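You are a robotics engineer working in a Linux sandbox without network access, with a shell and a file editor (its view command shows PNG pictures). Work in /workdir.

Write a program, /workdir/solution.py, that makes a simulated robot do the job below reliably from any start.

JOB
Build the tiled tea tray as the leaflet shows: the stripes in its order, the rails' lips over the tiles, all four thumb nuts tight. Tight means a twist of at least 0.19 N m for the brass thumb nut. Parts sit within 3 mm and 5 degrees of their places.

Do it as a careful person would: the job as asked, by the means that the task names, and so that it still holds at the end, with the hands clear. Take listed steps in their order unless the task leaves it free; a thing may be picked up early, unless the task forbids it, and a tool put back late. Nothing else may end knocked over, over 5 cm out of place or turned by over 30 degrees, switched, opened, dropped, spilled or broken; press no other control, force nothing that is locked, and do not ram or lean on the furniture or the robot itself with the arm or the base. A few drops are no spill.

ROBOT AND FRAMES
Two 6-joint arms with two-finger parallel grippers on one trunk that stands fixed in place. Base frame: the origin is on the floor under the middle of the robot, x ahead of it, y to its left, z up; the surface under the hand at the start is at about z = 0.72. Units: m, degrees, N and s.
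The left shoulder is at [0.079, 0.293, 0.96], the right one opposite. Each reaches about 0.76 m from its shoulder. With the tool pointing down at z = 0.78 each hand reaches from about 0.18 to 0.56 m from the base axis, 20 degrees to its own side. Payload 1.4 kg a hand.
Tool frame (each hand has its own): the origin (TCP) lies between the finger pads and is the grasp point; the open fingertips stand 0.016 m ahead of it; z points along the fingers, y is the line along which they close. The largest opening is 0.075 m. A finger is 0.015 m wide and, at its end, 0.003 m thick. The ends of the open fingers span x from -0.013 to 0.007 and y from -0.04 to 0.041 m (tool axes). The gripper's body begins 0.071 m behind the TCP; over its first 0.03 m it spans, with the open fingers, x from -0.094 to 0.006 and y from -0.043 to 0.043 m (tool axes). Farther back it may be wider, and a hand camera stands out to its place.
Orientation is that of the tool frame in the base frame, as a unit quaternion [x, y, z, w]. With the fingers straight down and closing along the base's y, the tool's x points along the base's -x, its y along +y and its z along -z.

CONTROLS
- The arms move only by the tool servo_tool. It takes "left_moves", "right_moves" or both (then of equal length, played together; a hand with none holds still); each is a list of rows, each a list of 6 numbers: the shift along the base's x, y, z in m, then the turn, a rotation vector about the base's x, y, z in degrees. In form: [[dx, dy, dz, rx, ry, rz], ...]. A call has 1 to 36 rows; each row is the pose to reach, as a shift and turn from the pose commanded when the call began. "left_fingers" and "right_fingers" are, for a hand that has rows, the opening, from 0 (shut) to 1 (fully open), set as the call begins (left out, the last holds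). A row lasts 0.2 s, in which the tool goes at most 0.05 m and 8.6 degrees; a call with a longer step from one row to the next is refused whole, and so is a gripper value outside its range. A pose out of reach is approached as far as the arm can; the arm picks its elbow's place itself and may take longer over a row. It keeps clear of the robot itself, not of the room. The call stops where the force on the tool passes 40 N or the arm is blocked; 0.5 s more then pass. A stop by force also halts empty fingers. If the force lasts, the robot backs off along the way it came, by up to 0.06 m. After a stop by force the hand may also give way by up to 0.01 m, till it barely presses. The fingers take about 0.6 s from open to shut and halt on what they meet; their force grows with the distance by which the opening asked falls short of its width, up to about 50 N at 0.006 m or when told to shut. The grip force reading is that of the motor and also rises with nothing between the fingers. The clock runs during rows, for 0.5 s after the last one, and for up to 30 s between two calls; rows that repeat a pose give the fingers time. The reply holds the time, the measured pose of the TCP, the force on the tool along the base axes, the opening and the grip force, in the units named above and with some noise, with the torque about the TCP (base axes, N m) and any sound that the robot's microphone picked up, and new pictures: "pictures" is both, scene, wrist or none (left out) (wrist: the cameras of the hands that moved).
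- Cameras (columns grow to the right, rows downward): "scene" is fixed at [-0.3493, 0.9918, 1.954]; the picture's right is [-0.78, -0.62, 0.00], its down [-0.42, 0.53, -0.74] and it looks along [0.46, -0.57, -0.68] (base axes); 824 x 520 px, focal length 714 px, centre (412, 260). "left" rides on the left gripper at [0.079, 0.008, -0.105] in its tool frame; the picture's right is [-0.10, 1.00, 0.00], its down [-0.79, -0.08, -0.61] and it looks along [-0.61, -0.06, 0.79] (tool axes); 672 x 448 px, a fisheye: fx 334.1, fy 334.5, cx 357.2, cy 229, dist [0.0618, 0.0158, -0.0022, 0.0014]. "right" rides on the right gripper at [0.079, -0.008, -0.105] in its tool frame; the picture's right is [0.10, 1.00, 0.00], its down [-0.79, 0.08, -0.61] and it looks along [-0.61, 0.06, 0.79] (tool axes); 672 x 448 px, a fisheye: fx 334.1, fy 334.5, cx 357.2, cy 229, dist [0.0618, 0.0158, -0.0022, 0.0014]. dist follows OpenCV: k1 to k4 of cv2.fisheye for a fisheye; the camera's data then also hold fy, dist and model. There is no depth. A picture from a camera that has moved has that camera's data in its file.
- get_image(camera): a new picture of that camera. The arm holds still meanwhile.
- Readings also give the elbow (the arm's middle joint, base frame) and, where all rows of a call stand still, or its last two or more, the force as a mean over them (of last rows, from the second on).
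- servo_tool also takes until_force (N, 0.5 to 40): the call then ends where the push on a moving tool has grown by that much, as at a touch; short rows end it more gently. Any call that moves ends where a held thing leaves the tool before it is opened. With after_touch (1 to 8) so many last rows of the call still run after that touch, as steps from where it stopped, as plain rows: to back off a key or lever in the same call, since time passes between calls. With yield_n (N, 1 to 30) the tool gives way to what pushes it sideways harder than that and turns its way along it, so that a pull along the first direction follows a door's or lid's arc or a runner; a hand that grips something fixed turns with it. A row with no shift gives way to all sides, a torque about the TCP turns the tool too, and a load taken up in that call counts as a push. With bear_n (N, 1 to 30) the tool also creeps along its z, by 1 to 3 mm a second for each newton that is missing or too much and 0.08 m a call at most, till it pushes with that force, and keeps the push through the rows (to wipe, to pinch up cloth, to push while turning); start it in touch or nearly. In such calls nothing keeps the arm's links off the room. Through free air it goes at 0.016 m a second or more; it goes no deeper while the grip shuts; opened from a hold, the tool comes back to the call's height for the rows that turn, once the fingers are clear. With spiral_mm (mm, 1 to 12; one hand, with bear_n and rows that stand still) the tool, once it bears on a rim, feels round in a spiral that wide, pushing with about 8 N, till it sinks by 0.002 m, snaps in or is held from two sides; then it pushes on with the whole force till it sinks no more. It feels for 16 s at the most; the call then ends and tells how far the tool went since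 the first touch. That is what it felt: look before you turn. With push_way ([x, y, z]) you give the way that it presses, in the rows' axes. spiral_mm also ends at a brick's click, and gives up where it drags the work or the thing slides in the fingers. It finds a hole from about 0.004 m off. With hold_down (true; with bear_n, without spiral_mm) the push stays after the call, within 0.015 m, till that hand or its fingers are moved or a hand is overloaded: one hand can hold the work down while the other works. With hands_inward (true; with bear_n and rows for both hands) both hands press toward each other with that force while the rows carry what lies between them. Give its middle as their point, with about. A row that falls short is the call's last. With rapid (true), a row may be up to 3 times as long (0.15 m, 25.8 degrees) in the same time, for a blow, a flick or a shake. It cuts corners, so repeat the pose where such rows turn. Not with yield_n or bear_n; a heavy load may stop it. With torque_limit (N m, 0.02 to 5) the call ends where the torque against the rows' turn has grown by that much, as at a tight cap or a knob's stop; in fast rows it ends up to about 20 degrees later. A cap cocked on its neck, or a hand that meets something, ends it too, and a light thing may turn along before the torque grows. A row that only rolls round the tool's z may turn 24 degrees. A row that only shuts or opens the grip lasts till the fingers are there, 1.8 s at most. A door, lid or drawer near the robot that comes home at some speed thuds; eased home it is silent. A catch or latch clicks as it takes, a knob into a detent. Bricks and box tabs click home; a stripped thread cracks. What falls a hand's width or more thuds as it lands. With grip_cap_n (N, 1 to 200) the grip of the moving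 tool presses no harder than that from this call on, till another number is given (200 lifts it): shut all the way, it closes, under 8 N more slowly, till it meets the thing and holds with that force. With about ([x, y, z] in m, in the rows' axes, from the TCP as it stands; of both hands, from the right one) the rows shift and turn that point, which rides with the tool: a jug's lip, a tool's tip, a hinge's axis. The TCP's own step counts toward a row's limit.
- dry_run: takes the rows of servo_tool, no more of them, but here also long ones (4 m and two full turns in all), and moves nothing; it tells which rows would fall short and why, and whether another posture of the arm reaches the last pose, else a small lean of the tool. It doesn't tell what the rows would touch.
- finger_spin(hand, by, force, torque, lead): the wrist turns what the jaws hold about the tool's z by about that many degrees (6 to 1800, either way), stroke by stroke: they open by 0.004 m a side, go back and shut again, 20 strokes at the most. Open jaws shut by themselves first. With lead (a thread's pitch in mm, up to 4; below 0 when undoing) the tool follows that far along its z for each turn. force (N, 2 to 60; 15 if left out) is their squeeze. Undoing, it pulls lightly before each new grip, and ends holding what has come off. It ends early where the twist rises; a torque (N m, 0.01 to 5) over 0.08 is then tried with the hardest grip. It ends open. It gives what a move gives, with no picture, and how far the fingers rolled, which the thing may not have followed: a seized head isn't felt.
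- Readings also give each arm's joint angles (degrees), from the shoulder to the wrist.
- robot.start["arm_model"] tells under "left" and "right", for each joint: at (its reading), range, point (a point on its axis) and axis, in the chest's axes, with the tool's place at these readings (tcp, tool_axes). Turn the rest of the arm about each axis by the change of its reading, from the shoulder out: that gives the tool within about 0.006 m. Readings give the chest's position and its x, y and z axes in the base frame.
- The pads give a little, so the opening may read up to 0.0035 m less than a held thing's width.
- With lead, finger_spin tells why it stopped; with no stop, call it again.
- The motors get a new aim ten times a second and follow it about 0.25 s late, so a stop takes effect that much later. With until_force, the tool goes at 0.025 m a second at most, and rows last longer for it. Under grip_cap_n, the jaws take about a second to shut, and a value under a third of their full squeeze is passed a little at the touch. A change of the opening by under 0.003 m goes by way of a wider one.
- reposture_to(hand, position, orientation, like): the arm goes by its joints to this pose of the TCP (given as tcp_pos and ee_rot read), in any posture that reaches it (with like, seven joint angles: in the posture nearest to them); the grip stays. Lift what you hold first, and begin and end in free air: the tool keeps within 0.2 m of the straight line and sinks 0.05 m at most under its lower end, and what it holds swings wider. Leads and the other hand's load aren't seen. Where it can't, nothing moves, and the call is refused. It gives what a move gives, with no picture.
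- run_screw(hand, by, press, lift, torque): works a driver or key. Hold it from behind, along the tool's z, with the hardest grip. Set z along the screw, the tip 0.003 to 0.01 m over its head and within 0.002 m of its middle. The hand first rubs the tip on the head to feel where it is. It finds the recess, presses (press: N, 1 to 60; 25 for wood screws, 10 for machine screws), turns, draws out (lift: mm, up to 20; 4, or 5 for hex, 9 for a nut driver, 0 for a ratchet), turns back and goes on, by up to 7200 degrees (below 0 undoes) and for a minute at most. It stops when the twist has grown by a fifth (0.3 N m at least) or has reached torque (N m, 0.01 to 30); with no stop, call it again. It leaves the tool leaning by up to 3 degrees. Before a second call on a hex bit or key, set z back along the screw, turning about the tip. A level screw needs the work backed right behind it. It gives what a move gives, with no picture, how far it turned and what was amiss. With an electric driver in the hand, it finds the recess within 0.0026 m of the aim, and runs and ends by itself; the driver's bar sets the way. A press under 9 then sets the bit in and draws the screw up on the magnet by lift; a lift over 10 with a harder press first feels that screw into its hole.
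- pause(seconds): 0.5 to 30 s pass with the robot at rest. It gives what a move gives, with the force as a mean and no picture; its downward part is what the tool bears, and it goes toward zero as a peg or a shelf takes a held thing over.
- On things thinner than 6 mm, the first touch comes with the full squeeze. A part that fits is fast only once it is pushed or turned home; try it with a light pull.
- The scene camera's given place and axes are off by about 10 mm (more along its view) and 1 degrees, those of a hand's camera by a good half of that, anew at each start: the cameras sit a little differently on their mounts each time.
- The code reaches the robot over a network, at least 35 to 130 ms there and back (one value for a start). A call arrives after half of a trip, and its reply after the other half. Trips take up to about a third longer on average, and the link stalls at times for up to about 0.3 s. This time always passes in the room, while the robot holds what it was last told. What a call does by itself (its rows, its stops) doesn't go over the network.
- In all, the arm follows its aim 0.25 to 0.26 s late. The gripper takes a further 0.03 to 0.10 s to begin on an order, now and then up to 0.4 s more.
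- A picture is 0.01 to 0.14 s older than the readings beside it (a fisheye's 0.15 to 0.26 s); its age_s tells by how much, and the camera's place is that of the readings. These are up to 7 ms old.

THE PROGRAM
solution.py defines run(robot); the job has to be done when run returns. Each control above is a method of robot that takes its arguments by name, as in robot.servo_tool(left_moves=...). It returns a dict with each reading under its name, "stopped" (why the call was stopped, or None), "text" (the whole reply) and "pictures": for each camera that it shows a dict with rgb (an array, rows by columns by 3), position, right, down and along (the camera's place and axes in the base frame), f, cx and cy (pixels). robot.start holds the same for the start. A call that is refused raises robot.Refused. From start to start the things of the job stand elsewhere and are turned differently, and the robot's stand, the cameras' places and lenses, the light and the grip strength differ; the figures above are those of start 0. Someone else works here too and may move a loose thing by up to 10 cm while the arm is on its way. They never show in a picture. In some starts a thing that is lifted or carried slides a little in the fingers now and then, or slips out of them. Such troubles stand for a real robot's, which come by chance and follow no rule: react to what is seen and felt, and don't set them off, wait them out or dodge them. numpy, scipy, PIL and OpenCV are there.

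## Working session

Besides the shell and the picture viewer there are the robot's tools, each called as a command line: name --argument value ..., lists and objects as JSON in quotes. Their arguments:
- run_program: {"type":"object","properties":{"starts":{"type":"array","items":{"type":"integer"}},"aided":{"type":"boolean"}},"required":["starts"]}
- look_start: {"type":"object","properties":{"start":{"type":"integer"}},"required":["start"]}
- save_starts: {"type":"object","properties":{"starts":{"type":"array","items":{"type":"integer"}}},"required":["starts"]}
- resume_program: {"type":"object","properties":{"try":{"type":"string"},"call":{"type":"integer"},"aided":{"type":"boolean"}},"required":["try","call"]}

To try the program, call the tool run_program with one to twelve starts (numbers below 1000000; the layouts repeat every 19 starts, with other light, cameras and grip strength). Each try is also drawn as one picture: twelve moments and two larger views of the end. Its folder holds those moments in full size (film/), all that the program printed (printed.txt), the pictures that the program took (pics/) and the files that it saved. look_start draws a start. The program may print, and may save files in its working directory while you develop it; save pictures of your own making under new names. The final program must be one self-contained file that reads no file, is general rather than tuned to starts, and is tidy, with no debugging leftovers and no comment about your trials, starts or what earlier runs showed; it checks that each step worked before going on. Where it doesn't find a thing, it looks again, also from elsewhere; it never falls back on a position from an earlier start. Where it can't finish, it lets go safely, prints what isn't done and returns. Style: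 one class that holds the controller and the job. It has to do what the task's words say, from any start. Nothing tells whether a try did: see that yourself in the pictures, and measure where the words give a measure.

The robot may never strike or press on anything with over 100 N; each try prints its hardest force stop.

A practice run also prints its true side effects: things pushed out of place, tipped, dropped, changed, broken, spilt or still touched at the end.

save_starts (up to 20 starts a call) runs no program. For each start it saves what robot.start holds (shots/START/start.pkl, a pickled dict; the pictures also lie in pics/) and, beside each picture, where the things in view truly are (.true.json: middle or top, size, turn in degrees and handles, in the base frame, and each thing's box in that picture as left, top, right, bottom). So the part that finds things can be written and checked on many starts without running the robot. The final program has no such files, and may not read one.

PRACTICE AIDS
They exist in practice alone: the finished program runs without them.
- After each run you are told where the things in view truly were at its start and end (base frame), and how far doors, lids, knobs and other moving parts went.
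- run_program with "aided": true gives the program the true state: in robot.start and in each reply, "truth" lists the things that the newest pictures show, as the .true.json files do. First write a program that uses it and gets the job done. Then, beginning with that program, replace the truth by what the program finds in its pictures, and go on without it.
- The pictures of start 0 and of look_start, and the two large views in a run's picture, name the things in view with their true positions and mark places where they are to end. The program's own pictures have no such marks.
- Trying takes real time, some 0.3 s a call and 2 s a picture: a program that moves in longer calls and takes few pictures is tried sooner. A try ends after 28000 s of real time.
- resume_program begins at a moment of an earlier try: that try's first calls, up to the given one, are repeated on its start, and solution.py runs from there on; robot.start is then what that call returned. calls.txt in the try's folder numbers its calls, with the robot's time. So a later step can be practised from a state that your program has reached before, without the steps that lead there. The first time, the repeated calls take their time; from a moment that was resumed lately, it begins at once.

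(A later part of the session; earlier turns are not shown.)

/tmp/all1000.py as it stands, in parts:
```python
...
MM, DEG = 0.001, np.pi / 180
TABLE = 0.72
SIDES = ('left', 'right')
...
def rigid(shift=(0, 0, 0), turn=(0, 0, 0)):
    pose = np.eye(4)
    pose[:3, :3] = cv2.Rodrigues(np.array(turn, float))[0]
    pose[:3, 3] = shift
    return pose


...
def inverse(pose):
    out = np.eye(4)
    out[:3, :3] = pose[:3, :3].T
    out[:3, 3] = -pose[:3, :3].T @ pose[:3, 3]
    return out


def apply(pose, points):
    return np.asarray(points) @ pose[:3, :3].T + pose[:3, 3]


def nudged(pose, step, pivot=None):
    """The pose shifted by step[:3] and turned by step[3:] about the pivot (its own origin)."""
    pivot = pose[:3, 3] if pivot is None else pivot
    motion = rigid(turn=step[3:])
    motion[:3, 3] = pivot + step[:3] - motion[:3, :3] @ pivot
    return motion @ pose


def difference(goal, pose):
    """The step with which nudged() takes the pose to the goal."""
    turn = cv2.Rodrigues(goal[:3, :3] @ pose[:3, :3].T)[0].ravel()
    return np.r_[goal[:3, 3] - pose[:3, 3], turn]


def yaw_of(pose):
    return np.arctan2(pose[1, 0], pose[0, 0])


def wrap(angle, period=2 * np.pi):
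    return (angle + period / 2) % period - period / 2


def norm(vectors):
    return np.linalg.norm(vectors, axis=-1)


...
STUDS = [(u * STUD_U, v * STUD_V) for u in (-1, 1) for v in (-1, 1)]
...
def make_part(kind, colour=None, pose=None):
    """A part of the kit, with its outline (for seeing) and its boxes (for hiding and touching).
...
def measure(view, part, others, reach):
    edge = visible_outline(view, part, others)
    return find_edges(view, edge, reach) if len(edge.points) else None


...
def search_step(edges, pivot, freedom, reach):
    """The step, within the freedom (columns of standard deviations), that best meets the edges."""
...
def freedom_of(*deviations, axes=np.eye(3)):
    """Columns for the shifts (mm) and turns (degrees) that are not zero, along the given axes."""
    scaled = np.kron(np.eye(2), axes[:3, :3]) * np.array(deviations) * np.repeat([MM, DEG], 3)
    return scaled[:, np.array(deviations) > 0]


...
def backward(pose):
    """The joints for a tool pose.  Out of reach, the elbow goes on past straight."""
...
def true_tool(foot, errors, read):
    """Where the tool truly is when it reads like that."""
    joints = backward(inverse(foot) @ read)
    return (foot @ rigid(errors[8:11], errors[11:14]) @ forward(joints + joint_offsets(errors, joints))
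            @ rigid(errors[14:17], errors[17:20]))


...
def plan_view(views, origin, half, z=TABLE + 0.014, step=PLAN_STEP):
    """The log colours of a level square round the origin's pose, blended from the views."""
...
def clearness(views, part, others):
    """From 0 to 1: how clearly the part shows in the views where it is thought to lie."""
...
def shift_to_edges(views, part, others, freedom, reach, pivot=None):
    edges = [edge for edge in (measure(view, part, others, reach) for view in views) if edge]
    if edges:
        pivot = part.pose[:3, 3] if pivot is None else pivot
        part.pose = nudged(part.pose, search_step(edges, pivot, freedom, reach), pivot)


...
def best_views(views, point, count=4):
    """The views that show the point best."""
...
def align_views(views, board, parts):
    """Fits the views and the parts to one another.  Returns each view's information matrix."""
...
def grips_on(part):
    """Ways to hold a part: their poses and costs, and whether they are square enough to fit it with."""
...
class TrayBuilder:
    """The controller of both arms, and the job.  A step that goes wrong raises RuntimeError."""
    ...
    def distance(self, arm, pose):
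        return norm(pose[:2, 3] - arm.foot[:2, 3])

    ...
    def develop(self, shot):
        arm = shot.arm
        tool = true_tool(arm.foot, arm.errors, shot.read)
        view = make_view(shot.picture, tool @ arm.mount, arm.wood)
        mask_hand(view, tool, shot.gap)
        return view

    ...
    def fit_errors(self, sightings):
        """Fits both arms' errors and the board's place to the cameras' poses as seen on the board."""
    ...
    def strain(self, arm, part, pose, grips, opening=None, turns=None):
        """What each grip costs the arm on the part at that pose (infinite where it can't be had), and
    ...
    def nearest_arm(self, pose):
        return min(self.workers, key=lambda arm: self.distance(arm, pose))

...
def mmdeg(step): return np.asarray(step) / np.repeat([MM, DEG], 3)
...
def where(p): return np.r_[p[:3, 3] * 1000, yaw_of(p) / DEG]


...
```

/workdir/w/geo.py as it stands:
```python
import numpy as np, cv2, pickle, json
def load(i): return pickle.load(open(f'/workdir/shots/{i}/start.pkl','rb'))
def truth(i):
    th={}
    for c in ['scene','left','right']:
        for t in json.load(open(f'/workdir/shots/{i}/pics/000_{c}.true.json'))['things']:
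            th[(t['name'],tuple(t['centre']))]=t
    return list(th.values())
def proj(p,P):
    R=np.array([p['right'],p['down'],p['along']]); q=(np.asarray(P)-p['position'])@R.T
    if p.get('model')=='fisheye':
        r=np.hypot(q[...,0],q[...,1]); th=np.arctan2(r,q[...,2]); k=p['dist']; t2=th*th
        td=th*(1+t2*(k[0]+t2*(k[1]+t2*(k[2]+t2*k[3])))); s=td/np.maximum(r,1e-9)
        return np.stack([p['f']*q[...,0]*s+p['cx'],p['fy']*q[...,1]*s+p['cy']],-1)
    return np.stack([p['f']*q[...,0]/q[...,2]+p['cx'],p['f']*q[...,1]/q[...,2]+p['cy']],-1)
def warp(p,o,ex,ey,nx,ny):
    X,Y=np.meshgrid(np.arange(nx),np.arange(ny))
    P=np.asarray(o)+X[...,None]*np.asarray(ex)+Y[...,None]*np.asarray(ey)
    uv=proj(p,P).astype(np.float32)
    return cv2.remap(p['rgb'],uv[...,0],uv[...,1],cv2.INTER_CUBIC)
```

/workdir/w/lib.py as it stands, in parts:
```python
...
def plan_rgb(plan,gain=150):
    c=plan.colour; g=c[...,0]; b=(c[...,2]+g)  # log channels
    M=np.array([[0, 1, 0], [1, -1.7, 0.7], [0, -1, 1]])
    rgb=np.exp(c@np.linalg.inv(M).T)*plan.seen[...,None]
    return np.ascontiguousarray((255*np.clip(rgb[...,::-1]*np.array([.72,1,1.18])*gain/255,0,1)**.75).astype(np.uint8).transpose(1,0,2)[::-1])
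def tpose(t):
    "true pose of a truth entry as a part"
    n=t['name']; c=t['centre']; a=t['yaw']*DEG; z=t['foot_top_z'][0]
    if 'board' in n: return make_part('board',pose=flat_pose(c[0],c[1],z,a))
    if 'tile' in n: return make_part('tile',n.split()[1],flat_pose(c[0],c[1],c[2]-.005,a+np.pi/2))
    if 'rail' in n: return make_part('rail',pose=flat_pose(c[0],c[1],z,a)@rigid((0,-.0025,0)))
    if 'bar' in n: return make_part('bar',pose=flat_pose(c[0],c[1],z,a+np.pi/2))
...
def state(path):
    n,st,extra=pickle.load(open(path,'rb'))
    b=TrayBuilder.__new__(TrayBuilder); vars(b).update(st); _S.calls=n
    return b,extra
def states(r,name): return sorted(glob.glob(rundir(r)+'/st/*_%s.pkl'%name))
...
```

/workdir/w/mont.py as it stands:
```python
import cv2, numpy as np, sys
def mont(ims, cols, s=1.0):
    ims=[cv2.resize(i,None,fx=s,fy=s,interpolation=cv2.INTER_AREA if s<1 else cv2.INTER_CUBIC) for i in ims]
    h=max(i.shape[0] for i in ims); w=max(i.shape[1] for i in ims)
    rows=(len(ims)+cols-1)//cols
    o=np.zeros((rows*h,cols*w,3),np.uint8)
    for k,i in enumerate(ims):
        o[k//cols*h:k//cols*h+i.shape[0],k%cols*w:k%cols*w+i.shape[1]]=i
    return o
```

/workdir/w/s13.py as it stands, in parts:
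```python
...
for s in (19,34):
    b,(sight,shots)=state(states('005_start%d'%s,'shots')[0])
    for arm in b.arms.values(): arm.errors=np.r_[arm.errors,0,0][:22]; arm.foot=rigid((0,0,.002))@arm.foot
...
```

```bash
cd /workdir && python w/s5.py 009_start40 009_start41 009_start46 009_start49 009_start51 009_start42 2>&1 | cut -c1-200
```

```text
== 40 18 [('tile', 'beige'), ('nut', None)] time 39.7 [-4.64  2.12  0.    0.    0.    0.61]
   rail 0.54 [1.43 0.8  0.  ] tilt 0.0
   rail 0.53 [ 1.7  -4.11  0.  ] tilt 0.0
   nut 0.53 [ 343.7  -303.75  728.      0.  ] tilt 0.0
   nut 0.52 [ 368.03 -455.9   720.      0.02] tilt 0.0
   nut 0.49 [ 293.21 -353.15  721.72    1.92] tilt 18.7
   bar 0.42 [ 555.3  -370.83  728.     -1.45] tilt 0.0
   bar 0.42 [1.85 1.36 0.  ] tilt 0.0
== 41 19 [('nut', None)] time 37.7 [0.99 5.39 0.   0.   0.   1.32]
   rail 0.43 [1.77 0.79 0.  ] tilt 0.0
   nut 0.55 [ 262.98 -367.39  720.      0.25] tilt 0.0
   tile-white 0.54 [ 2.53 -2.18  0.  ] tilt 0.0
   nut 0.52 [ 403.43 -309.01  728.      0.31] tilt 0.0
   tile-black 0.50 [ 2.26 -1.69  0.  ] tilt 0.0
   tile-white 0.47 [2.37 0.65 0.  ] tilt 0.0
   tile-black 0.45 [2.77 0.7  0.  ] tilt 0.0
   tile-beige 0.44 [ 2.33 -1.29  0.  ] tilt 0.0
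== 46 19 [('tile', 'black')] time 40.7 [-5.58 -6.04  0.    0.    0.   -0.73]
   tile-white 0.53 [-0.   -1.02  0.  ] tilt 0.0
   tile-grey 0.52 [-0.13 -1.32  0.  ] tilt 0.0
   tile-grey 0.52 [-0.32 -0.93  0.  ] tilt 0.0
   bar 0.49 [0.6  0.48 0.  ] tilt 0.0
   tile-white 0.48 [ 0.02 -0.95  0.  ] tilt 0.0
   tile-black 0.45 [ 0.19 -2.84  0.  ] tilt 0.0
   tile-white 0.42 [-0.91 -1.73  0.  ] tilt 0.0
   tile-beige 0.40 [-0.29 -1.22  0.  ] tilt 0.0
== 49 20 [] time 37.2 [-10.08  -8.2    0.     0.     0.    -1.28]
   rail 0.44 [ 500.34 -326.28  728.      0.87] tilt 0.0
   nut 0.55 [ 304.58 -495.39  720.     -0.13] tilt 0.0
   nut 0.55 [ 389.47 -596.99  720.     -0.11] tilt 0.0
   nut 0.47 [ 300.47 -398.76  720.     -0.11] tilt 0.0
== 51 13 [('tile', 'beige'), ('tile', 'grey'), ('tile', 'white'), ('bar', None), ('bar', None), ('nut', None), ('nut', None)] time 44.2 [15.25 -6.49  0.    0.    0.   -1.16]
   rail 0.46 [ 527.54 -280.85  728.   -179.11] tilt 0.0
   rail 0.42 [ 526.89 -348.24  725.32    0.99] tilt 5.8
   nut 0.55 [ 354.48 -437.86  728.     -0.  ] tilt 0.0
   tile-black 0.54 [ 0.13 -1.98  0.  ] tilt 0.0
   nut 0.51 [ 331.87 -341.8   720.      0.15] tilt 0.0
   tile-white 0.49 [-0.13 -1.87  0.  ] tilt 0.0
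== 42 20 [] time 43.6 [7.15 5.92 0.   0.   0.   0.99]
   rail 0.40 [ 410.12 -189.5   728.     -0.98] tilt 0.0
   bar 0.49 [-0.66  1.9   0.  ] tilt 0.0
   tile-grey 0.47 [ 0.11 -1.15  0.  ] tilt 0.0
   tile-beige 0.47 [ 0.12 -2.    0.  ] tilt 0.0
   tile-white 0.44 [-0.17 -0.23  0.  ] tilt 0.0
   tile-white 0.42 [ 0.52 -0.49  0.  ] tilt 0.0
```

View /workdir/w/a.png

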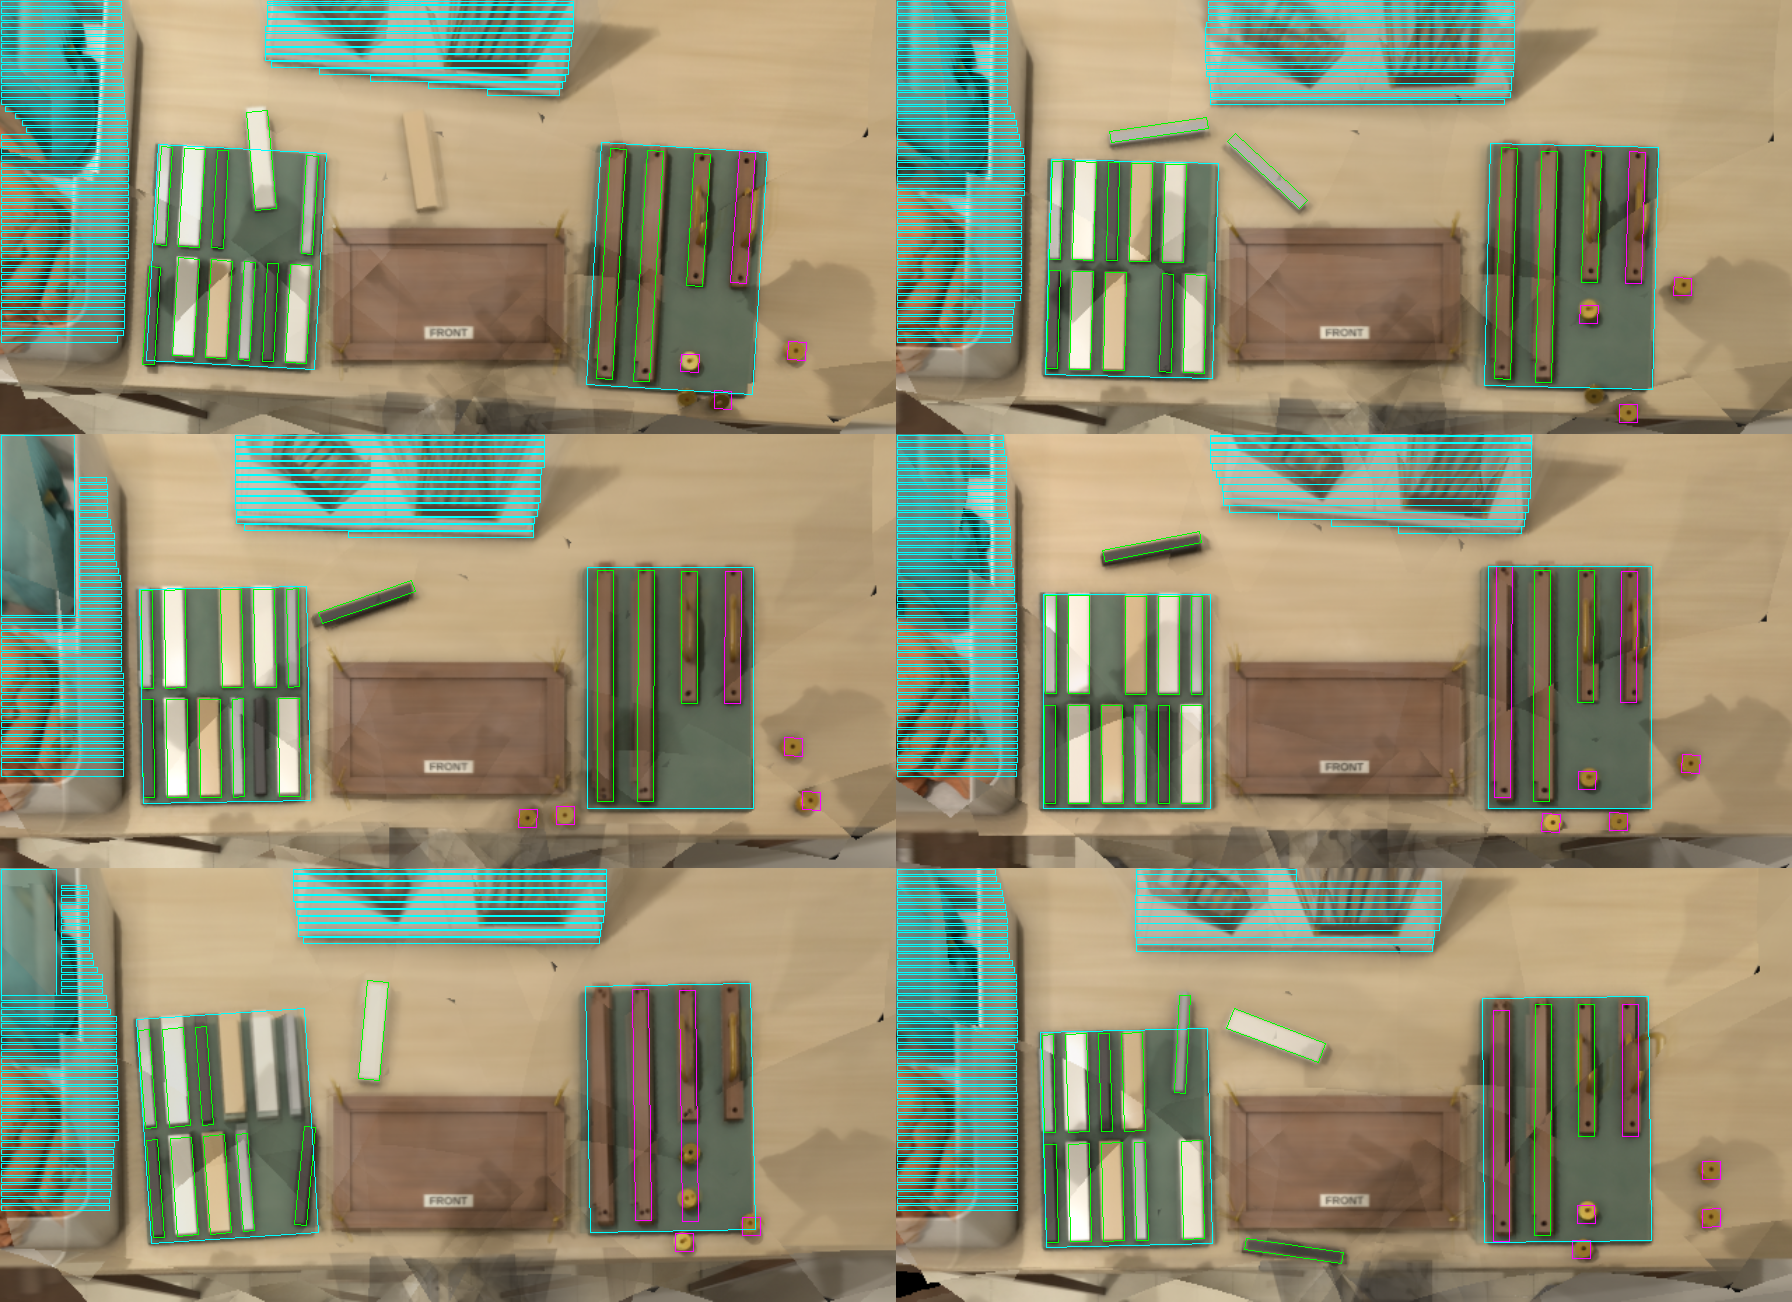

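```bash
cd /workdir && for s in 40 41 46 49 51; do grep "fit rms\|mount" runs/009_start$s/log.txt | awk '/mount/{printf "%s %s; ", $4,$5} /fit rms (7|14|24|2[0-9])/{$1="";$2="";printf "%s; ", $0} END{print ""}'; done
cat > w/c1.py <<'E'
"true camera poses of the survey shots, anchored on the truth; residuals of the arm model"
from lib import *
def bundle(a):
    s=int(a.split('start')[-1])
    b,(sight,shots)=state(states(a,'shots')[0]); shots=sight+shots
    T=[tpose(t) for t in truth(s%19)]; tb=[t for t in T if t.kind=='board'][0]
    board=b.board=make_part('board',pose=b.board.pose)
    M=board.pose@inverse(tb.pose); parts=[t for t in T if t.kind!='board']
    for p in parts: p.pose=M@p.pose
    views=[b.develop(sh) for sh in shots]; v0=[v.pose for v in views]
    for v in views[:len(sight)]: pass
    for sh,v in zip(sight,views): v.pose=board.pose@sh.on_board
    for p in parts: shift_to_edges(best_views(views[:len(sight)],p.pose[:3,3]),p,[],freedom_of(4,4,0,0,0,1),9)
    for it in range(2):
        for v in views[len(sight):]:
            edges=[e for e in (measure(v,p,[],16) for p in (board,*parts)) if e]
            pivot=np.vstack([e.points for e in edges]).mean(0)
            v.pose=nudged(v.pose,-search_step(edges,pivot,freedom_of(5,5,3,.5,.5,.6),16),pivot)
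        w=align_views(views,board,parts)
    for sh,v,ww,p0 in zip(shots,views,w,v0):
        sh.on_board,sh.weight=inverse(board.pose)@v.pose,ww
        sh.clear=np.mean([clearness([v],p,[]) for p in sorted(parts,key=lambda p:norm(p.pose[:3,3]-v.pose[:3,3]))[:3]])
        g=v.pose[:3,3]+v.pose[:3,2]*(TABLE-v.pose[2,3])/v.pose[2,2]
        sh.first=apply(p0@inverse(v.pose),g)-g
    return b,shots,len(sight),parts
if __name__=='__main__':
  for a in sys.argv[1:]:
    b,shots,n,parts=bundle(a)
    b.fit_errors(shots); b.fit_errors(shots)
    print('==',a)
    for i,sh in enumerate(shots):
        tool=true_tool(sh.arm.foot,sh.arm.errors,sh.read)
        d=mmdeg(difference(b.board.pose@sh.on_board@inverse(sh.arm.mount),tool))
        if len(sys.argv)<3: print(i,sh.arm.side[0],'%.2f'%sh.clear,np.round(backward(inverse(sh.arm.foot)@sh.read)/DEG).astype(int),'first',np.round(sh.first[:2]*1000,1),'res',np.round(d,1))
        sh.picture=None
    print('max first',np.round([norm(sh.first)*1000 for sh in shots[n:]],1))
    pickle.dump((vars(b),shots,parts),open('w/cam_%s.pkl'%a,'wb'))
E
python w/c1.py 009_start51
```

```text
right 0.80;   fit rms 7 [27.9 54.6 9.0 3.4 6.4 1.3] (x0.1); left 0.86;   fit rms 14 [20.9 38.3 8.1 2.6 4.5 1.6] (x0.1);   fit rms 24 [8.7 8.2 5.9 0.9 1.4 1.4] (x0.1); 
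right 0.85;   fit rms 7 [15.8 5.2 6.7 0.5 1.8 1.1] (x0.1); left 0.87;   fit rms 14 [16.0 6.1 6.2 0.7 2.1 1.2] (x0.1);   fit rms 24 [8.2 8.0 5.5 0.8 1.5 1.4] (x0.1); 
right 0.81;   fit rms 7 [12.7 5.5 8.5 0.6 2.4 0.9] (x0.1); left 0.87;   fit rms 14 [14.4 7.0 7.4 0.8 2.4 1.3] (x0.1);   fit rms 24 [5.7 5.9 4.8 0.6 1.2 1.0] (x0.1); 
right 0.87;   fit rms 7 [13.4 3.6 7.6 0.6 2.3 1.1] (x0.1); left 0.84;   fit rms 14 [13.5 5.7 6.7 0.6 2.2 1.1] (x0.1);   fit rms 24 [6.7 13.4 6.9 1.8 1.5 1.4] (x0.1); 
right 0.84;   fit rms 7 [10.8 5.3 5.1 0.4 1.4 1.0] (x0.1); left 0.83;   fit rms 14 [15.7 4.6 6.8 0.5 2.6 1.0] (x0.1);   fit rms 24 [19.2 12.6 8.2 1.4 2.0 1.8] (x0.1); 
== 009_start51
0 r 0.82 [38 41 58 71 -1 -1] first [ 0.8 -0.8] res [-0.5  1.   0.4  0.  -0.   0. ]
1 r 0.57 [ 43  46  58  68 -12 -56] first [-0.1  0.5] res [ 0.1 -0.5  0.  -0.   0.1  0. ]
2 r 0.00 [ 38  46  62  72  -8 -90] first [-0.2 -0.9] res [-0.7 -0.2 -0.5 -0.  -0.1  0.2]
3 r 0.74 [ 47  16 113  22 -16 -26] first [-0.6  1.7] res [ 0.2 -0.9  0.2 -0.1  0.2 -0. ]
4 r 0.27 [38 56 50 71  0  8] first [-1.2 -0.2] res [ 0.7 -0.2  0.4  0.  -0.1 -0.1]
5 r 0.00 [35 46 60 66  8 46] first [ 1.1 -0.2] res [-0.6  0.7 -0.5 -0.   0.   0.2]
6 r 0.00 [ 23  41  72  71  25 100] first [-0.5  0.2] res [ 0.9 -0.8  0.7 -0.1 -0.  -0.1]
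7 l 0.23 [-40  43  55  72   0   2] first [0.8 0.8] res [ 1.  -1.2 -0.2  0.  -0.1 -0.1]
8 l 0.81 [-45  48  54  70  12  55] first [-0.8 -1.7] res [ 1.8  1.1  0.  -0.1  0.1  0.2]
9 l 0.23 [-39  44  64  72   8  90] first [0.5 1.1] res [-0.7  0.6 -0.3  0.   0.  -0.1]
10 l 0.57 [-48  18 111  24  16  27] first [-0.3 -1.2] res [ 0.3  2.5 -0.2 -0.3  0.1  0. ]
11 l 0.24 [-40  57  47  72   0  -8] first [-0.9  0.1] res [ 0.3  0.3 -0.3 -0.1 -0.4 -0.1]
12 l 0.00 [-36  48  57  67  -9 -46] first [ 1.3 -0.3] res [-0.5 -0.7 -0.2  0.  -0.2 -0.1]
13 l 0.00 [ -24   42   70   72  -25 -100] first [ 0.1 -0.1] res [ 0.9 -0.1  0.7  0.1  0.1 -0.1]
14 r 0.84 [ 18  60  34  73  -3 -24] first [ 2.5 -1.5] res [-0.2  0.1 -0.1  0.1 -0.1  0.1]
15 r 0.57 [-4 60 36 73  8 33] first [ 4.7 -1.4] res [-0.4 -0.7 -0.4  0.  -0.1 -0.2]
16 r 0.85 [-12  40  72  57  -4 -30] first [ 5.  -5.6] res [ 0.5  0.2 -0.6  0.1 -0.2  0. ]
17 r 0.54 [-14   8 118  42   6  23] first [ 4.7 -6. ] res [ 0.3  0.6 -0.1  0.  -0.1 -0.2]
18 r 0.59 [  6   3 123  41  -2 -20] first [ 3.6 -5. ] res [ 0.2  0.5  0.  -0.1  0.   0.1]
19 l 0.82 [-22  56  41  66   5  23] first [ 6.6 -1.3] res [-1.9 -0.3 -0.4 -0.1 -0.2 -0. ]
20 l 0.00 [ -1  58  38  68  -6 -33] first [14.4 -2.4] res [-5.2  0.8 -1.5  0.1 -0.2  0.2]
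21 l 0.58 [ 8 38 74 53  6 29] first [8.6 4.9] res [ 1.5 -1.6  1.1 -0.1  0.2 -0.1]
22 l 0.84 [  9   5 120  39  -4 -22] first [7.  6.1] res [ 0.4 -0.9  0.4 -0.   0.   0. ]
23 l 0.85 [-12   2 123  39   5  21] first [5.6 4.5] res [-0.2  0.   0.3 -0.1  0.2  0.2]
max first [ 3.9  6.3 10.6  8.5  6.9  6.9 15.  10.1  9.3  7.1]
```

```bash
cd /workdir && python w/v.py 009_start49 28 009_start40 204 99 009_start51 139 163 009_start41 86 -s 0.95 -c 3 && echo ok; awk '$1>=82 && $1<=90' runs/009_start41/log.txt | grep -v "   \. " | cut -c1-200
```

```text
ok
  83  246.6 board slid [-3.8 0.2 0.0 0.0 -0.0 0.1]
  83  246.6 look [1.1 -0.0 -3.2 -0.3 0.1 -0.0] fix [1.1 -0.0 -3.2] board 0:0.10/3 1:0.77/9 2:0.22/16 3:0.85/10 held 0.76 [20.8 0.1 21.8] [0.0 -0.5 0.0]
  83  246.6 line_up [-4.2 0.6 4.1 0.3 0.4 -0.3]
  84  247.8 look [0.5 0.0 -0.4 0.0 -0.0 -0.1] fix [1.6 -0.0 -3.6] board 0:0.03/3 1:0.87/8 2:0.31/16 3:0.84/10 held 0.76 [20.8 0.1 21.9] [0.0 -0.5 0.0]
  84  247.8 line_up [-0.3 -0.3 -0.4 0.1 0.0 0.1]
  85  249.7 look [-0.2 0.4 0.5 -0.1 0.0 0.1] fix [1.5 0.3 -3.0] board 0:0.02/3 1:0.85/7 2:0.32/16 3:0.84/10 held 0.74 [20.8 0.0 21.7] [-0.0 -0.5 0.0]
  85  249.7 THREAD 2.00 [0.4 -0.3 0.6 0.1 0.0 0.1] ends [0.6 0.5]
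  86  251.6 look [-0.2 -0.8 0.2 -0.0 -0.1 -0.1] fix [1.3 -0.4 -2.9] board 0:0.03/2 1:0.86/7 2:0.31/16 3:0.82/10 held 0.74 [20.7 0.1 21.7] [-0.0 -0.7 0.0]
  86  251.6 THREAD 6.00 [0.3 0.0 3.1 0.1 0.4 0.1] ends [3.6 2.5]
  87  253.6 look [0.3 -0.0 -0.8 -0.0 0.0 -0.0] fix [1.6 -0.4 -3.6] board 0:0.05/3 1:0.85/8 2:0.31/16 3:0.83/10 held 0.75 [20.7 0.1 21.8] [0.0 -0.6 0.0]
  87  253.6 line_up [-0.4 -0.0 -0.1 0.1 0.3 0.1]
  88  255.7 look [-0.3 0.0 0.3 0.0 0.1 0.0] fix [1.4 -0.4 -3.3] board 0:0.02/3 1:0.85/7 2:0.32/16 3:0.83/10 held 0.76 [20.7 0.1 21.8] [0.0 -0.6 0.0]
  88  255.7 THREAD 2.00 [0.2 0.0 1.0 0.1 0.2 0.1] ends [1.4 0.7]
  89  257.5 look [0.1 -0.1 0.7 -0.0 -0.1 -0.0] fix [1.4 -0.5 -2.6] board 0:0.03/3 1:0.86/7 2:0.32/16 3:0.83/10 held 0.74 [20.7 0.1 21.8] [-0.0 -0.7 0.0]
  89  257.5 THREAD 6.00 [-0.2 0.1 3.1 0.1 0.4 0.1] ends [3.7 2.5]
  90  259.6 look [0.0 0.1 -1.2 0.0 0.1 -0.0] fix [1.4 -0.4 -3.8] board 0:0.03/3 1:0.86/8 2:0.28/16 3:0.83/10 held 0.75 [20.7 0.1 21.8] [0.0 -0.6 0.0]
  90  259.6 line_up [0.2 -1.6 -1.3 0.1 0.2 0.1]
```

View /workdir/w/a.png

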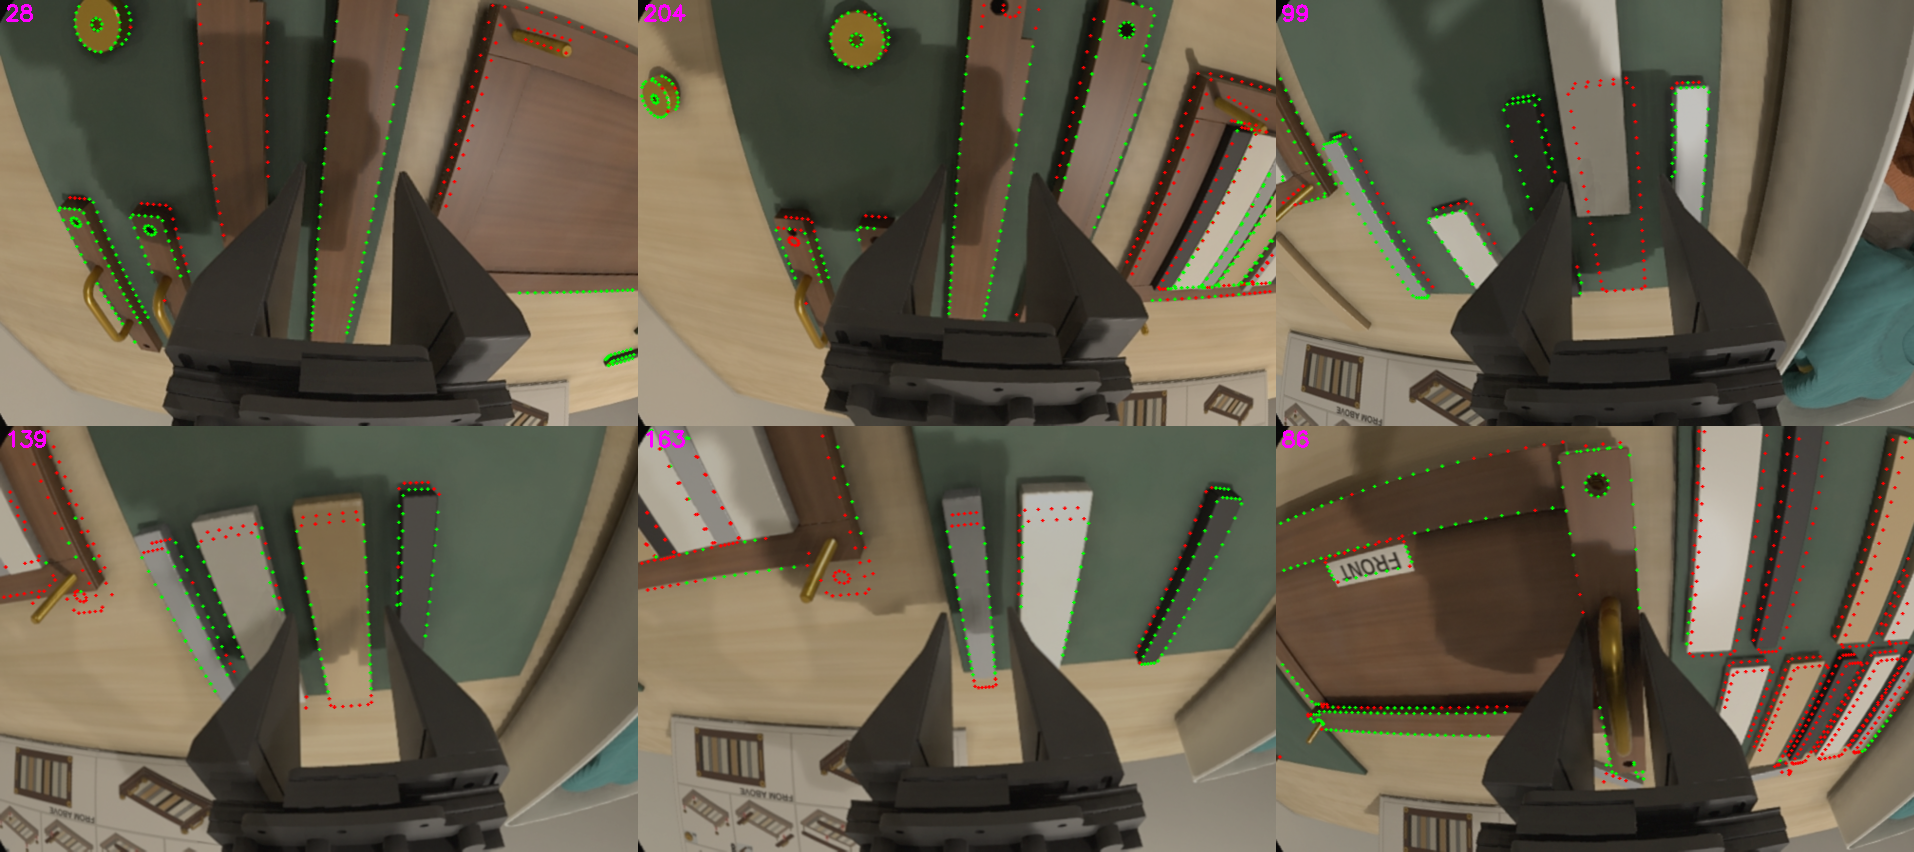

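```bash
cd /workdir && cat > w/r1.py <<'E'
from lib import *
def world(l):
    b=TrayBuilder.__new__(TrayBuilder); b.arms={}
    for side,way in zip(SIDES,(1,-1)):
        b.arms[side]=Record(side=side,way=way,foot=rigid((0.06,0.3*way,0.96)),errors=np.zeros(22),fix=np.eye(4),held=None)
    T=[tpose(t) for t in truth(l)]
    b.board=[t for t in T if t.kind=='board'][0]; b.parts=[t for t in T if t.kind!='board']; b.mats=[]; b.clutter=[]
    b.workers=[a for a in b.arms.values() if b.distance(a,b.board.pose)<.68]
    return b
if __name__=='__main__':
  for l in range(19):
    b=world(l); s='%2d board %s '%(l,np.round(where(b.board.pose))[[0,1,3]])
    s+='studs '+' '.join('%.0f'%(1000*min(b.distance(a,b.board.pose@rigid((u,v,0))) for a in b.workers)) for u,v in STUDS)
    for p in b.parts:
        if p.kind!='tile': continue
        g=grips_on(p); c=min((b.strain(a,p,p.pose,g.poses)[0]+g.costs).min() for a in b.workers)
        if c>7:
            a=b.nearest_arm(p.pose); r=p.pose[:2,3]-a.foot[:2,3]
            ends=[min(b.distance(a,p.pose@rigid((x,0,0))) for a in b.workers) for x in(-.06,.06)]
            s+='\n      %s r=%.0f ends %.0f %.0f skew %.0f z %.0f cost %.1f'%(p.colour,norm(r)*1000,*np.array(ends)*1000,wrap(yaw_of(p.pose)-np.arctan2(r[1],r[0]),np.pi)/DEG,p.pose[2,3]*1000,c)
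    print(s)
E
python w/r1.py
```

```text
 0 board [420. -60. -90.] studs 346 489 291 451
      beige r=604 ends 608 607 skew -90 z 720 cost 10.6
 1 board [ 361. -375. -135.] studs 363 468 183 348
      white r=661 ends 628 698 skew -55 z 728 cost 9.8
      grey r=694 ends 663 729 skew -56 z 728 cost inf
 2 board [424.  46. -87.] studs 293 449 346 495
 3 board [430.  45. -88.] studs 301 458 349 498
 4 board [370.  40. -90.] studs 251 407 294 435
 5 board [461.  87. -94.] studs 334 498 391 525
      black r=665 ends 692 643 skew -65 z 720 cost 11.2
 6 board [370. -10. -90.] studs 276 423 266 416
 7 board [461.   8. -89.] studs 346 500 356 511
 8 board [470.  90. -90.] studs 332 496 404 547
 9 board [456. -47. -88.] studs 366 510 333 495
10 board [485. -49. -88.] studs 392 538 361 523
11 board [ 420. -110.  -90.] studs 378 512 280 444
12 board [420.  40. -90.] studs 297 455 335 480
      black r=643 ends 660 632 skew -76 z 720 cost 10.1
13 board [461. -12. -91.] studs 358 512 344 499
14 board [470. -10. -90.] studs 363 517 355 511
15 board [461.  -8. -96.] studs 366 525 337 485
      white r=681 ends 700 666 skew -73 z 720 cost inf
16 board [ 476. -108.  -90.] studs 420 560 336 500
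17 board [469. -16. -87.] studs 360 509 358 517
      grey r=650 ends 673 633 skew -70 z 720 cost 9.8
      grey r=715 ends 697 738 skew 70 z 720 cost inf
18 board [365.   1. -89.] studs 265 411 269 418
```

```bash
cd /workdir && cat > w/r2.py <<'E'
from lib import *
ims=[]
for s in (19,20,24,31,34,36):
    b,(sight,shots)=state(states('005_start%d'%s,'shots')[0])
    for arm in b.arms.values(): arm.errors=np.r_[arm.errors,0,0][:22]
    views=[b.develop(x) for x in sight+shots]; o=b.board.pose@rigid((-.1,.14,0))
    plan=plan_view(views,o,(.42,.27)); im=cv2.resize(plan_rgb(plan),None,fx=1.4,fy=1.4)
    def px(P): q=apply(inverse(o),P); return np.c_[(q[:,0]+.42)/.002+.5,(.27-q[:,1])/.002-.5]*1.4
    for a in b.workers:
        for r in (.6,.7):
            t=np.linspace(-2,2,80); cv2.polylines(im,[px(a.foot[:3,3]+r*np.c_[np.cos(t),np.sin(t),0*t]).round().astype(np.int32)],False,(255,0,0) if a.way>0 else (0,0,255),1)
    cv2.putText(im,str(s%19),(5,25),0,.8,(255,0,255),2); ims.append(im)
cv2.imwrite('w/a.png',mont(ims,3))
E
python w/r2.py
```

```text
(no output)
```

View /workdir/w/a.png

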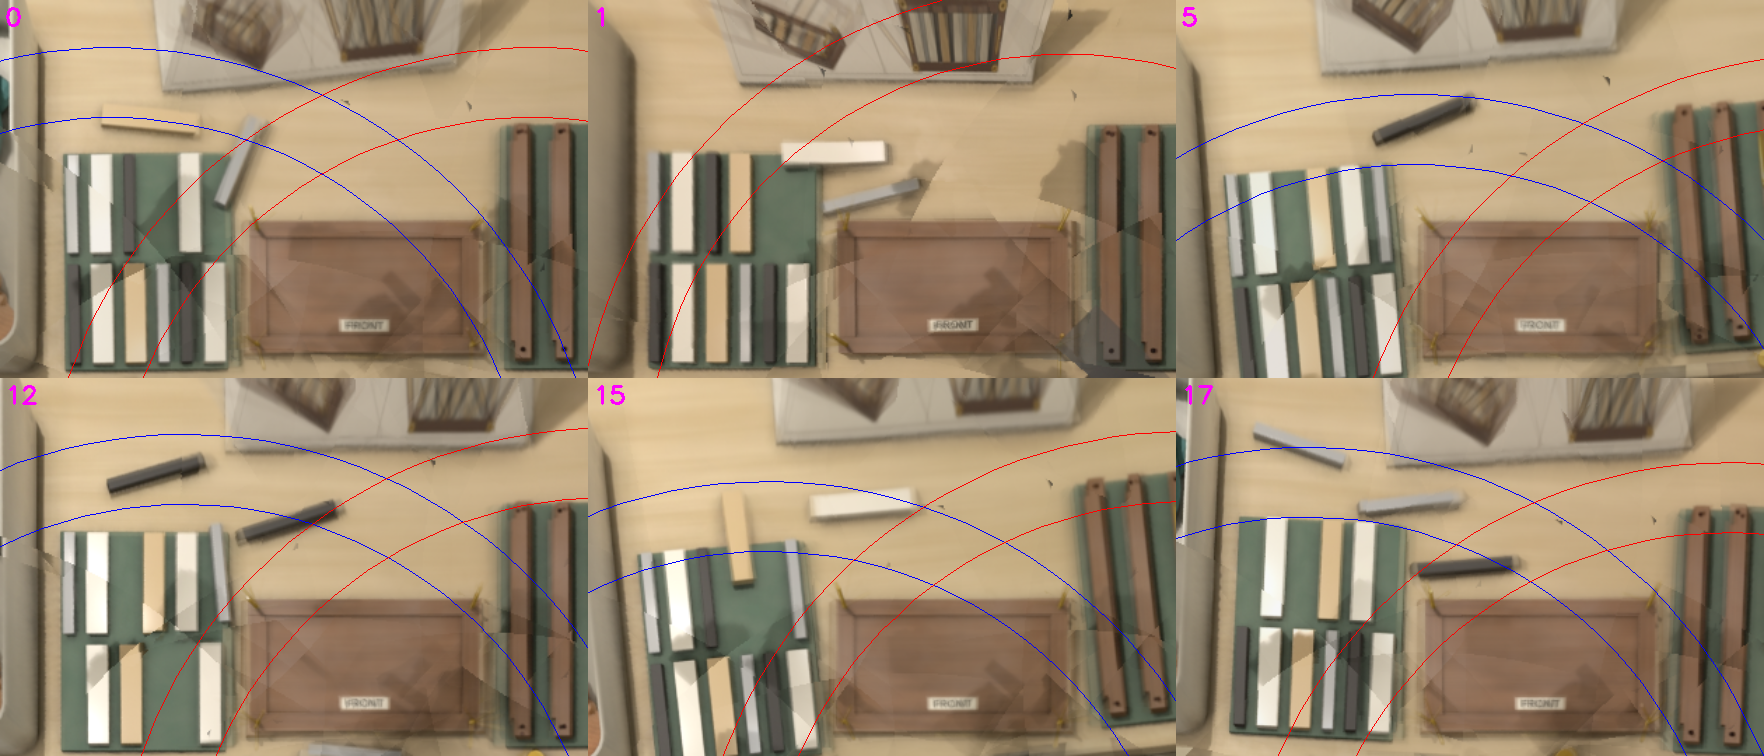

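```bash
cd /workdir && for s in 40 42 45 47 51; do echo "== $s"; grep " TILE \|NOT LINED" runs/009_start$s/log.txt | awk '{ if ($3=="NOT") printf "! "; else {gsub(/[\[\]]/,""); printf "%s:%.2f(%s,%s,%s|%s) ", $4,$8,$9,$10,$11,$14}} END{print ""}'; grep INSPECT runs/009_start$s/log.txt | awk '{gsub(/[\[\]]/,""); printf "%.2f(%s,%s,%s|%s,%s) ", $5,$6,$7,$8,$9,$10} END{print ""}'; done; awk '$1>=150 && $1<=159' runs/009_start42/log.txt | cut -c1-190 | grep -v "^.\{12\}   \. " 
```

```text
== 40
0:0.86(0.0,0.2,0.0|0.1) 1:0.83(-0.3,0.7,0.0|0.2) 2:0.86(-0.4,0.5,0.0|0.3) 3:0.63(-0.4,-0.3,0.0|0.1) 4:0.87(-0.9,-0.5,0.0|0.0) 5:0.74(0.4,0.1,0.0|0.3) 6:0.92(0.3,-0.1,0.0|0.0) 7:0.50(0.5,-1.8,0.0|-0.1) 8:0.82(-0.9,1.6,0.0|-0.4) 9:0.91(0.9,0.2,0.0|0.1) 10:0.88(-1.0,-0.0,0.0|0.0) 11:0.70(0.0,0.7,0.0|0.4) 
0.89(-0.3,0.5,-0.4|-0.7,-0.0) 0.85(0.2,1.2,-0.2|1.3,0.1) 0.91(0.4,0.6,-0.6|-0.3,-0.0) 0.78(0.2,0.9,-0.3|0.2,0.0) 0.79(1.0,0.9,-0.3|0.7,0.2) 0.83(0.9,-0.7,-0.3|0.0,0.3) 0.91(0.6,0.6,-0.5|-1.3,-0.0) 0.37(-0.5,-1.2,0.4|1.8,0.4) 0.82(-0.5,-0.6,-0.3|0.0,0.3) 0.80(-0.1,0.3,0.0|-0.8,-0.0) 0.90(0.7,0.9,-0.3|-1.1,-0.0) 0.84(-0.2,2.0,-0.4|-0.9,0.1) 
== 42
0:0.90(-0.4,0.6,0.0|-0.1) 1:0.88(-0.0,-0.1,0.0|0.3) 2:0.85(-0.4,0.5,0.0|0.2) 3:0.78(-0.7,1.1,0.0|0.2) 4:0.90(0.5,0.1,0.0|-0.1) 5:0.73(-0.2,0.3,0.0|0.1) 6:0.88(0.3,0.6,0.0|0.1) 7:0.88(0.3,0.3,0.0|0.3) 8:0.84(-0.4,-0.2,0.0|-0.2) 9:0.88(-0.4,-0.2,0.0|0.2) ! 10:0.53(-0.5,-0.4,3.4|-0.1) 

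== 45
0:0.86(-0.3,-0.2,0.0|-0.1) 1:0.79(-0.3,0.7,0.0|-0.4) 2:0.90(-0.2,-0.3,0.0|0.0) ! 3:0.69(0.2,0.7,0.0|0.2) 4:0.88(-0.2,0.8,0.0|-0.0) 5:0.74(-0.9,1.1,0.0|0.7) 6:0.91(0.4,0.4,0.0|-0.2) 7:0.88(-0.8,-0.2,0.0|-0.2) 8:0.86(-0.7,-0.2,0.0|-0.1) 9:0.86(-0.8,0.3,0.0|-0.2) 10:0.89(0.7,0.3,0.0|-0.1) 11:0.75(-0.7,-0.9,0.0|-0.1) 
0.88(0.6,0.1,0.1|-0.2,0.2) 0.88(0.3,1.2,-0.6|-0.5,0.0) 0.86(0.7,0.7,-0.3|2.9,0.1) 0.68(-0.4,1.1,0.0|1.6,0.3) 0.87(-0.2,0.6,-0.4|-0.3,0.0) 0.90(0.8,0.6,-0.9|-0.5,-0.1) 0.80(-0.4,-0.1,-0.3|-0.1,0.4) 0.86(0.2,1.4,-0.1|-0.0,0.0) 0.84(1.1,1.0,-0.7|-0.2,0.2) 0.89(1.0,0.6,-0.5|-0.2,-0.1) 0.71(-0.1,-1.2,-0.7|-1.3,0.3) 0.72(-0.3,1.2,0.2|-1.0,-0.1) 
== 47
0:0.89(-0.3,0.5,0.0|0.1) 1:0.86(-1.1,-0.5,0.0|-0.0) ! 2:0.82(-0.1,1.0,0.0|0.1) 3:0.74(-0.7,1.6,0.0|0.0) 4:0.82(-0.4,-0.3,0.0|0.4) ! 5:0.70(-0.7,1.1,0.0|0.0) 6:0.90(0.4,0.2,0.0|-0.2) 7:0.83(-0.5,-0.1,0.0|0.1) 8:0.82(-0.9,0.1,0.0|-0.1) 9:0.89(-0.2,-0.1,0.0|0.2) 10:0.91(-0.0,-0.1,0.0|-0.2) ! 11:0.63(-0.4,1.1,0.0|-0.1) 
0.90(0.7,0.8,-0.3|-1.4,-0.1) 0.82(-0.2,1.3,0.0|1.4,-0.0) 0.87(-0.3,0.3,-0.1|-0.9,0.0) 0.91(0.8,0.8,-0.2|-0.8,-0.1) 0.86(0.6,-0.0,-0.1|-0.7,-0.2) 0.75(-0.5,-0.5,0.1|-0.7,0.3) 0.70(-0.2,-0.6,-0.5|-1.1,0.5) 0.58(-1.1,4.0,1.3|3.1,0.1) 0.81(-0.6,0.9,0.2|-0.2,-0.0) 0.75(-0.1,0.8,0.2|2.1,0.2) 0.72(-0.2,-0.1,-0.5|-0.4,-0.1) 0.70(0.4,1.7,1.1|5.6,-0.1) 
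== 51
0:0.89(-0.9,0.3,0.0|-0.1) ! 1:0.90(-1.4,1.0,0.0|0.0) 2:0.90(-0.8,0.1,0.0|0.4) 3:0.70(-0.4,-0.4,0.0|-0.4) 4:0.90(-0.8,-0.5,0.0|0.4) 5:0.67(-0.4,-0.7,0.0|1.1) ! 6:0.92(0.2,1.1,0.0|0.6) 7:0.86(0.3,-0.2,0.0|0.6) 8:0.85(-0.6,-0.7,0.0|0.1) 9:0.85(1.1,-0.9,0.0|0.1) ! 10:0.87(-0.7,-1.2,0.0|-0.0) 11:0.75(-0.4,0.7,0.0|-0.8) 
0.84(0.2,1.3,0.0|0.0,-0.0) 0.89(0.5,0.8,-0.3|-0.9,-0.2) 0.89(0.2,1.2,-0.4|-1.2,-0.1) 0.89(-0.5,0.5,-0.4|-1.0,-0.1) 0.86(-0.3,1.8,-0.2|-0.1,0.0) 0.78(0.1,0.7,-0.4|1.2,-0.0) 0.92(-0.2,0.3,-0.5|-0.5,-0.2) 0.77(0.1,0.9,-0.3|1.1,0.1) 0.77(-0.7,0.8,0.1|0.6,-0.2) 0.78(-0.4,-0.9,0.0|0.1,0.1) 0.80(0.6,-0.8,0.0|-0.3,0.2) 0.83(-0.6,-0.1,-0.1|0.5,0.0) 
 150  375.4 look [-1.0 -0.6 -0.9 0.2 -0.2 -0.3] fix [-1.0 -0.6 -0.9] board 0:0.78/48 1:0.41/13 4:0.30/7 held 0.80 [19.3 -0.1 18.6] [-0.0 0.6 -0.1]
 151  377.1 look [0.1 -0.1 -0.2 -0.0 0.1 0.1] fix [-0.8 -0.7 -1.0] board 0:0.76/45 1:0.40/13 4:0.35/7 held 0.80 [19.3 -0.1 18.6] [-0.0 0.6 -0.0]
 151  377.1 line_up [-0.3 1.9 -0.1 0.1 -0.3 0.0]
 152  378.3 look [0.1 0.0 -0.1 -0.1 0.0 0.1] fix [-0.8 -0.7 -1.1] board 0:0.75/45 1:0.44/13 4:0.25/7 held 0.83 [19.3 -0.1 18.6] [-0.0 0.6 -0.0]
 152  378.3 line_up [-0.1 1.6 -1.0 0.5 0.0 0.1]
 153  379.6 look [-1.3 -0.6 -0.0 0.4 0.4 -0.2] fix [-2.0 -1.2 -1.2] board 0:0.73/47 1:0.33/13 4:0.66/7 held 0.77 [19.5 -0.2 19.0] [-0.0 0.4 -0.1]
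 153  379.6 line_up [1.2 0.3 -0.5 -0.6 0.0 -0.1]
 154  380.8 board slid [3.0 1.1 0.0 -0.0 0.0 0.5]
 154  380.8 look [1.2 0.9 -0.1 -0.3 -0.4 0.1] fix [-0.9 -0.3 -1.3] board 0:0.73/45 1:0.32/13 4:0.62/7 held 0.77 [19.5 -0.2 19.0] [-0.0 0.4 -0.1]
 154  380.8 line_up [0.9 -0.4 -0.7 -0.0 0.4 -0.3]
 155  382.1 look [1.0 -0.4 0.0 0.3 -0.1 0.1] fix [0.1 -0.7 -1.3] board 0:0.69/46 1:0.39/13 4:0.68/7 held 0.78 [19.5 -0.2 19.0] [-0.0 0.4 -0.1]
 155  382.1 line_up [-1.1 -0.0 1.4 -0.0 0.2 0.2]
 156  383.4 look [-0.4 0.5 -0.1 0.0 0.1 -0.0] fix [-0.2 -0.2 -1.4] board 0:0.72/48 1:0.33/13 4:0.66/7 held 0.79 [19.5 -0.2 19.0] [-0.0 0.4 -0.1]
 156  383.4 line_up [0.2 -1.2 0.1 -0.0 -0.1 0.2]
 157  384.6 look [1.0 0.3 -0.0 -0.1 -0.1 0.3] fix [0.8 0.2 -1.4] board 0:0.71/45 1:0.40/14 4:0.65/7 held 0.80 [19.5 -0.2 19.0] [-0.0 0.4 -0.1]
 157  384.6 NOT LINED UP
 159  387.7 look [0.1 0.7 -0.2 -0.0 0.0 -0.1] fix [0.8 0.7 -1.6] board 0:0.76/58 1:0.39/14 4:0.74/7 focus 0.53 [361.2 -72.3 733.4 179.1] tilt 1.03
 159  387.7 TILE 10 drop 9.48 merit 0.53 [-0.5 -0.4 3.4 -1.0 0.2 -0.1]
 159  387.7 TROUBLE 11 the tile is out of reach
```

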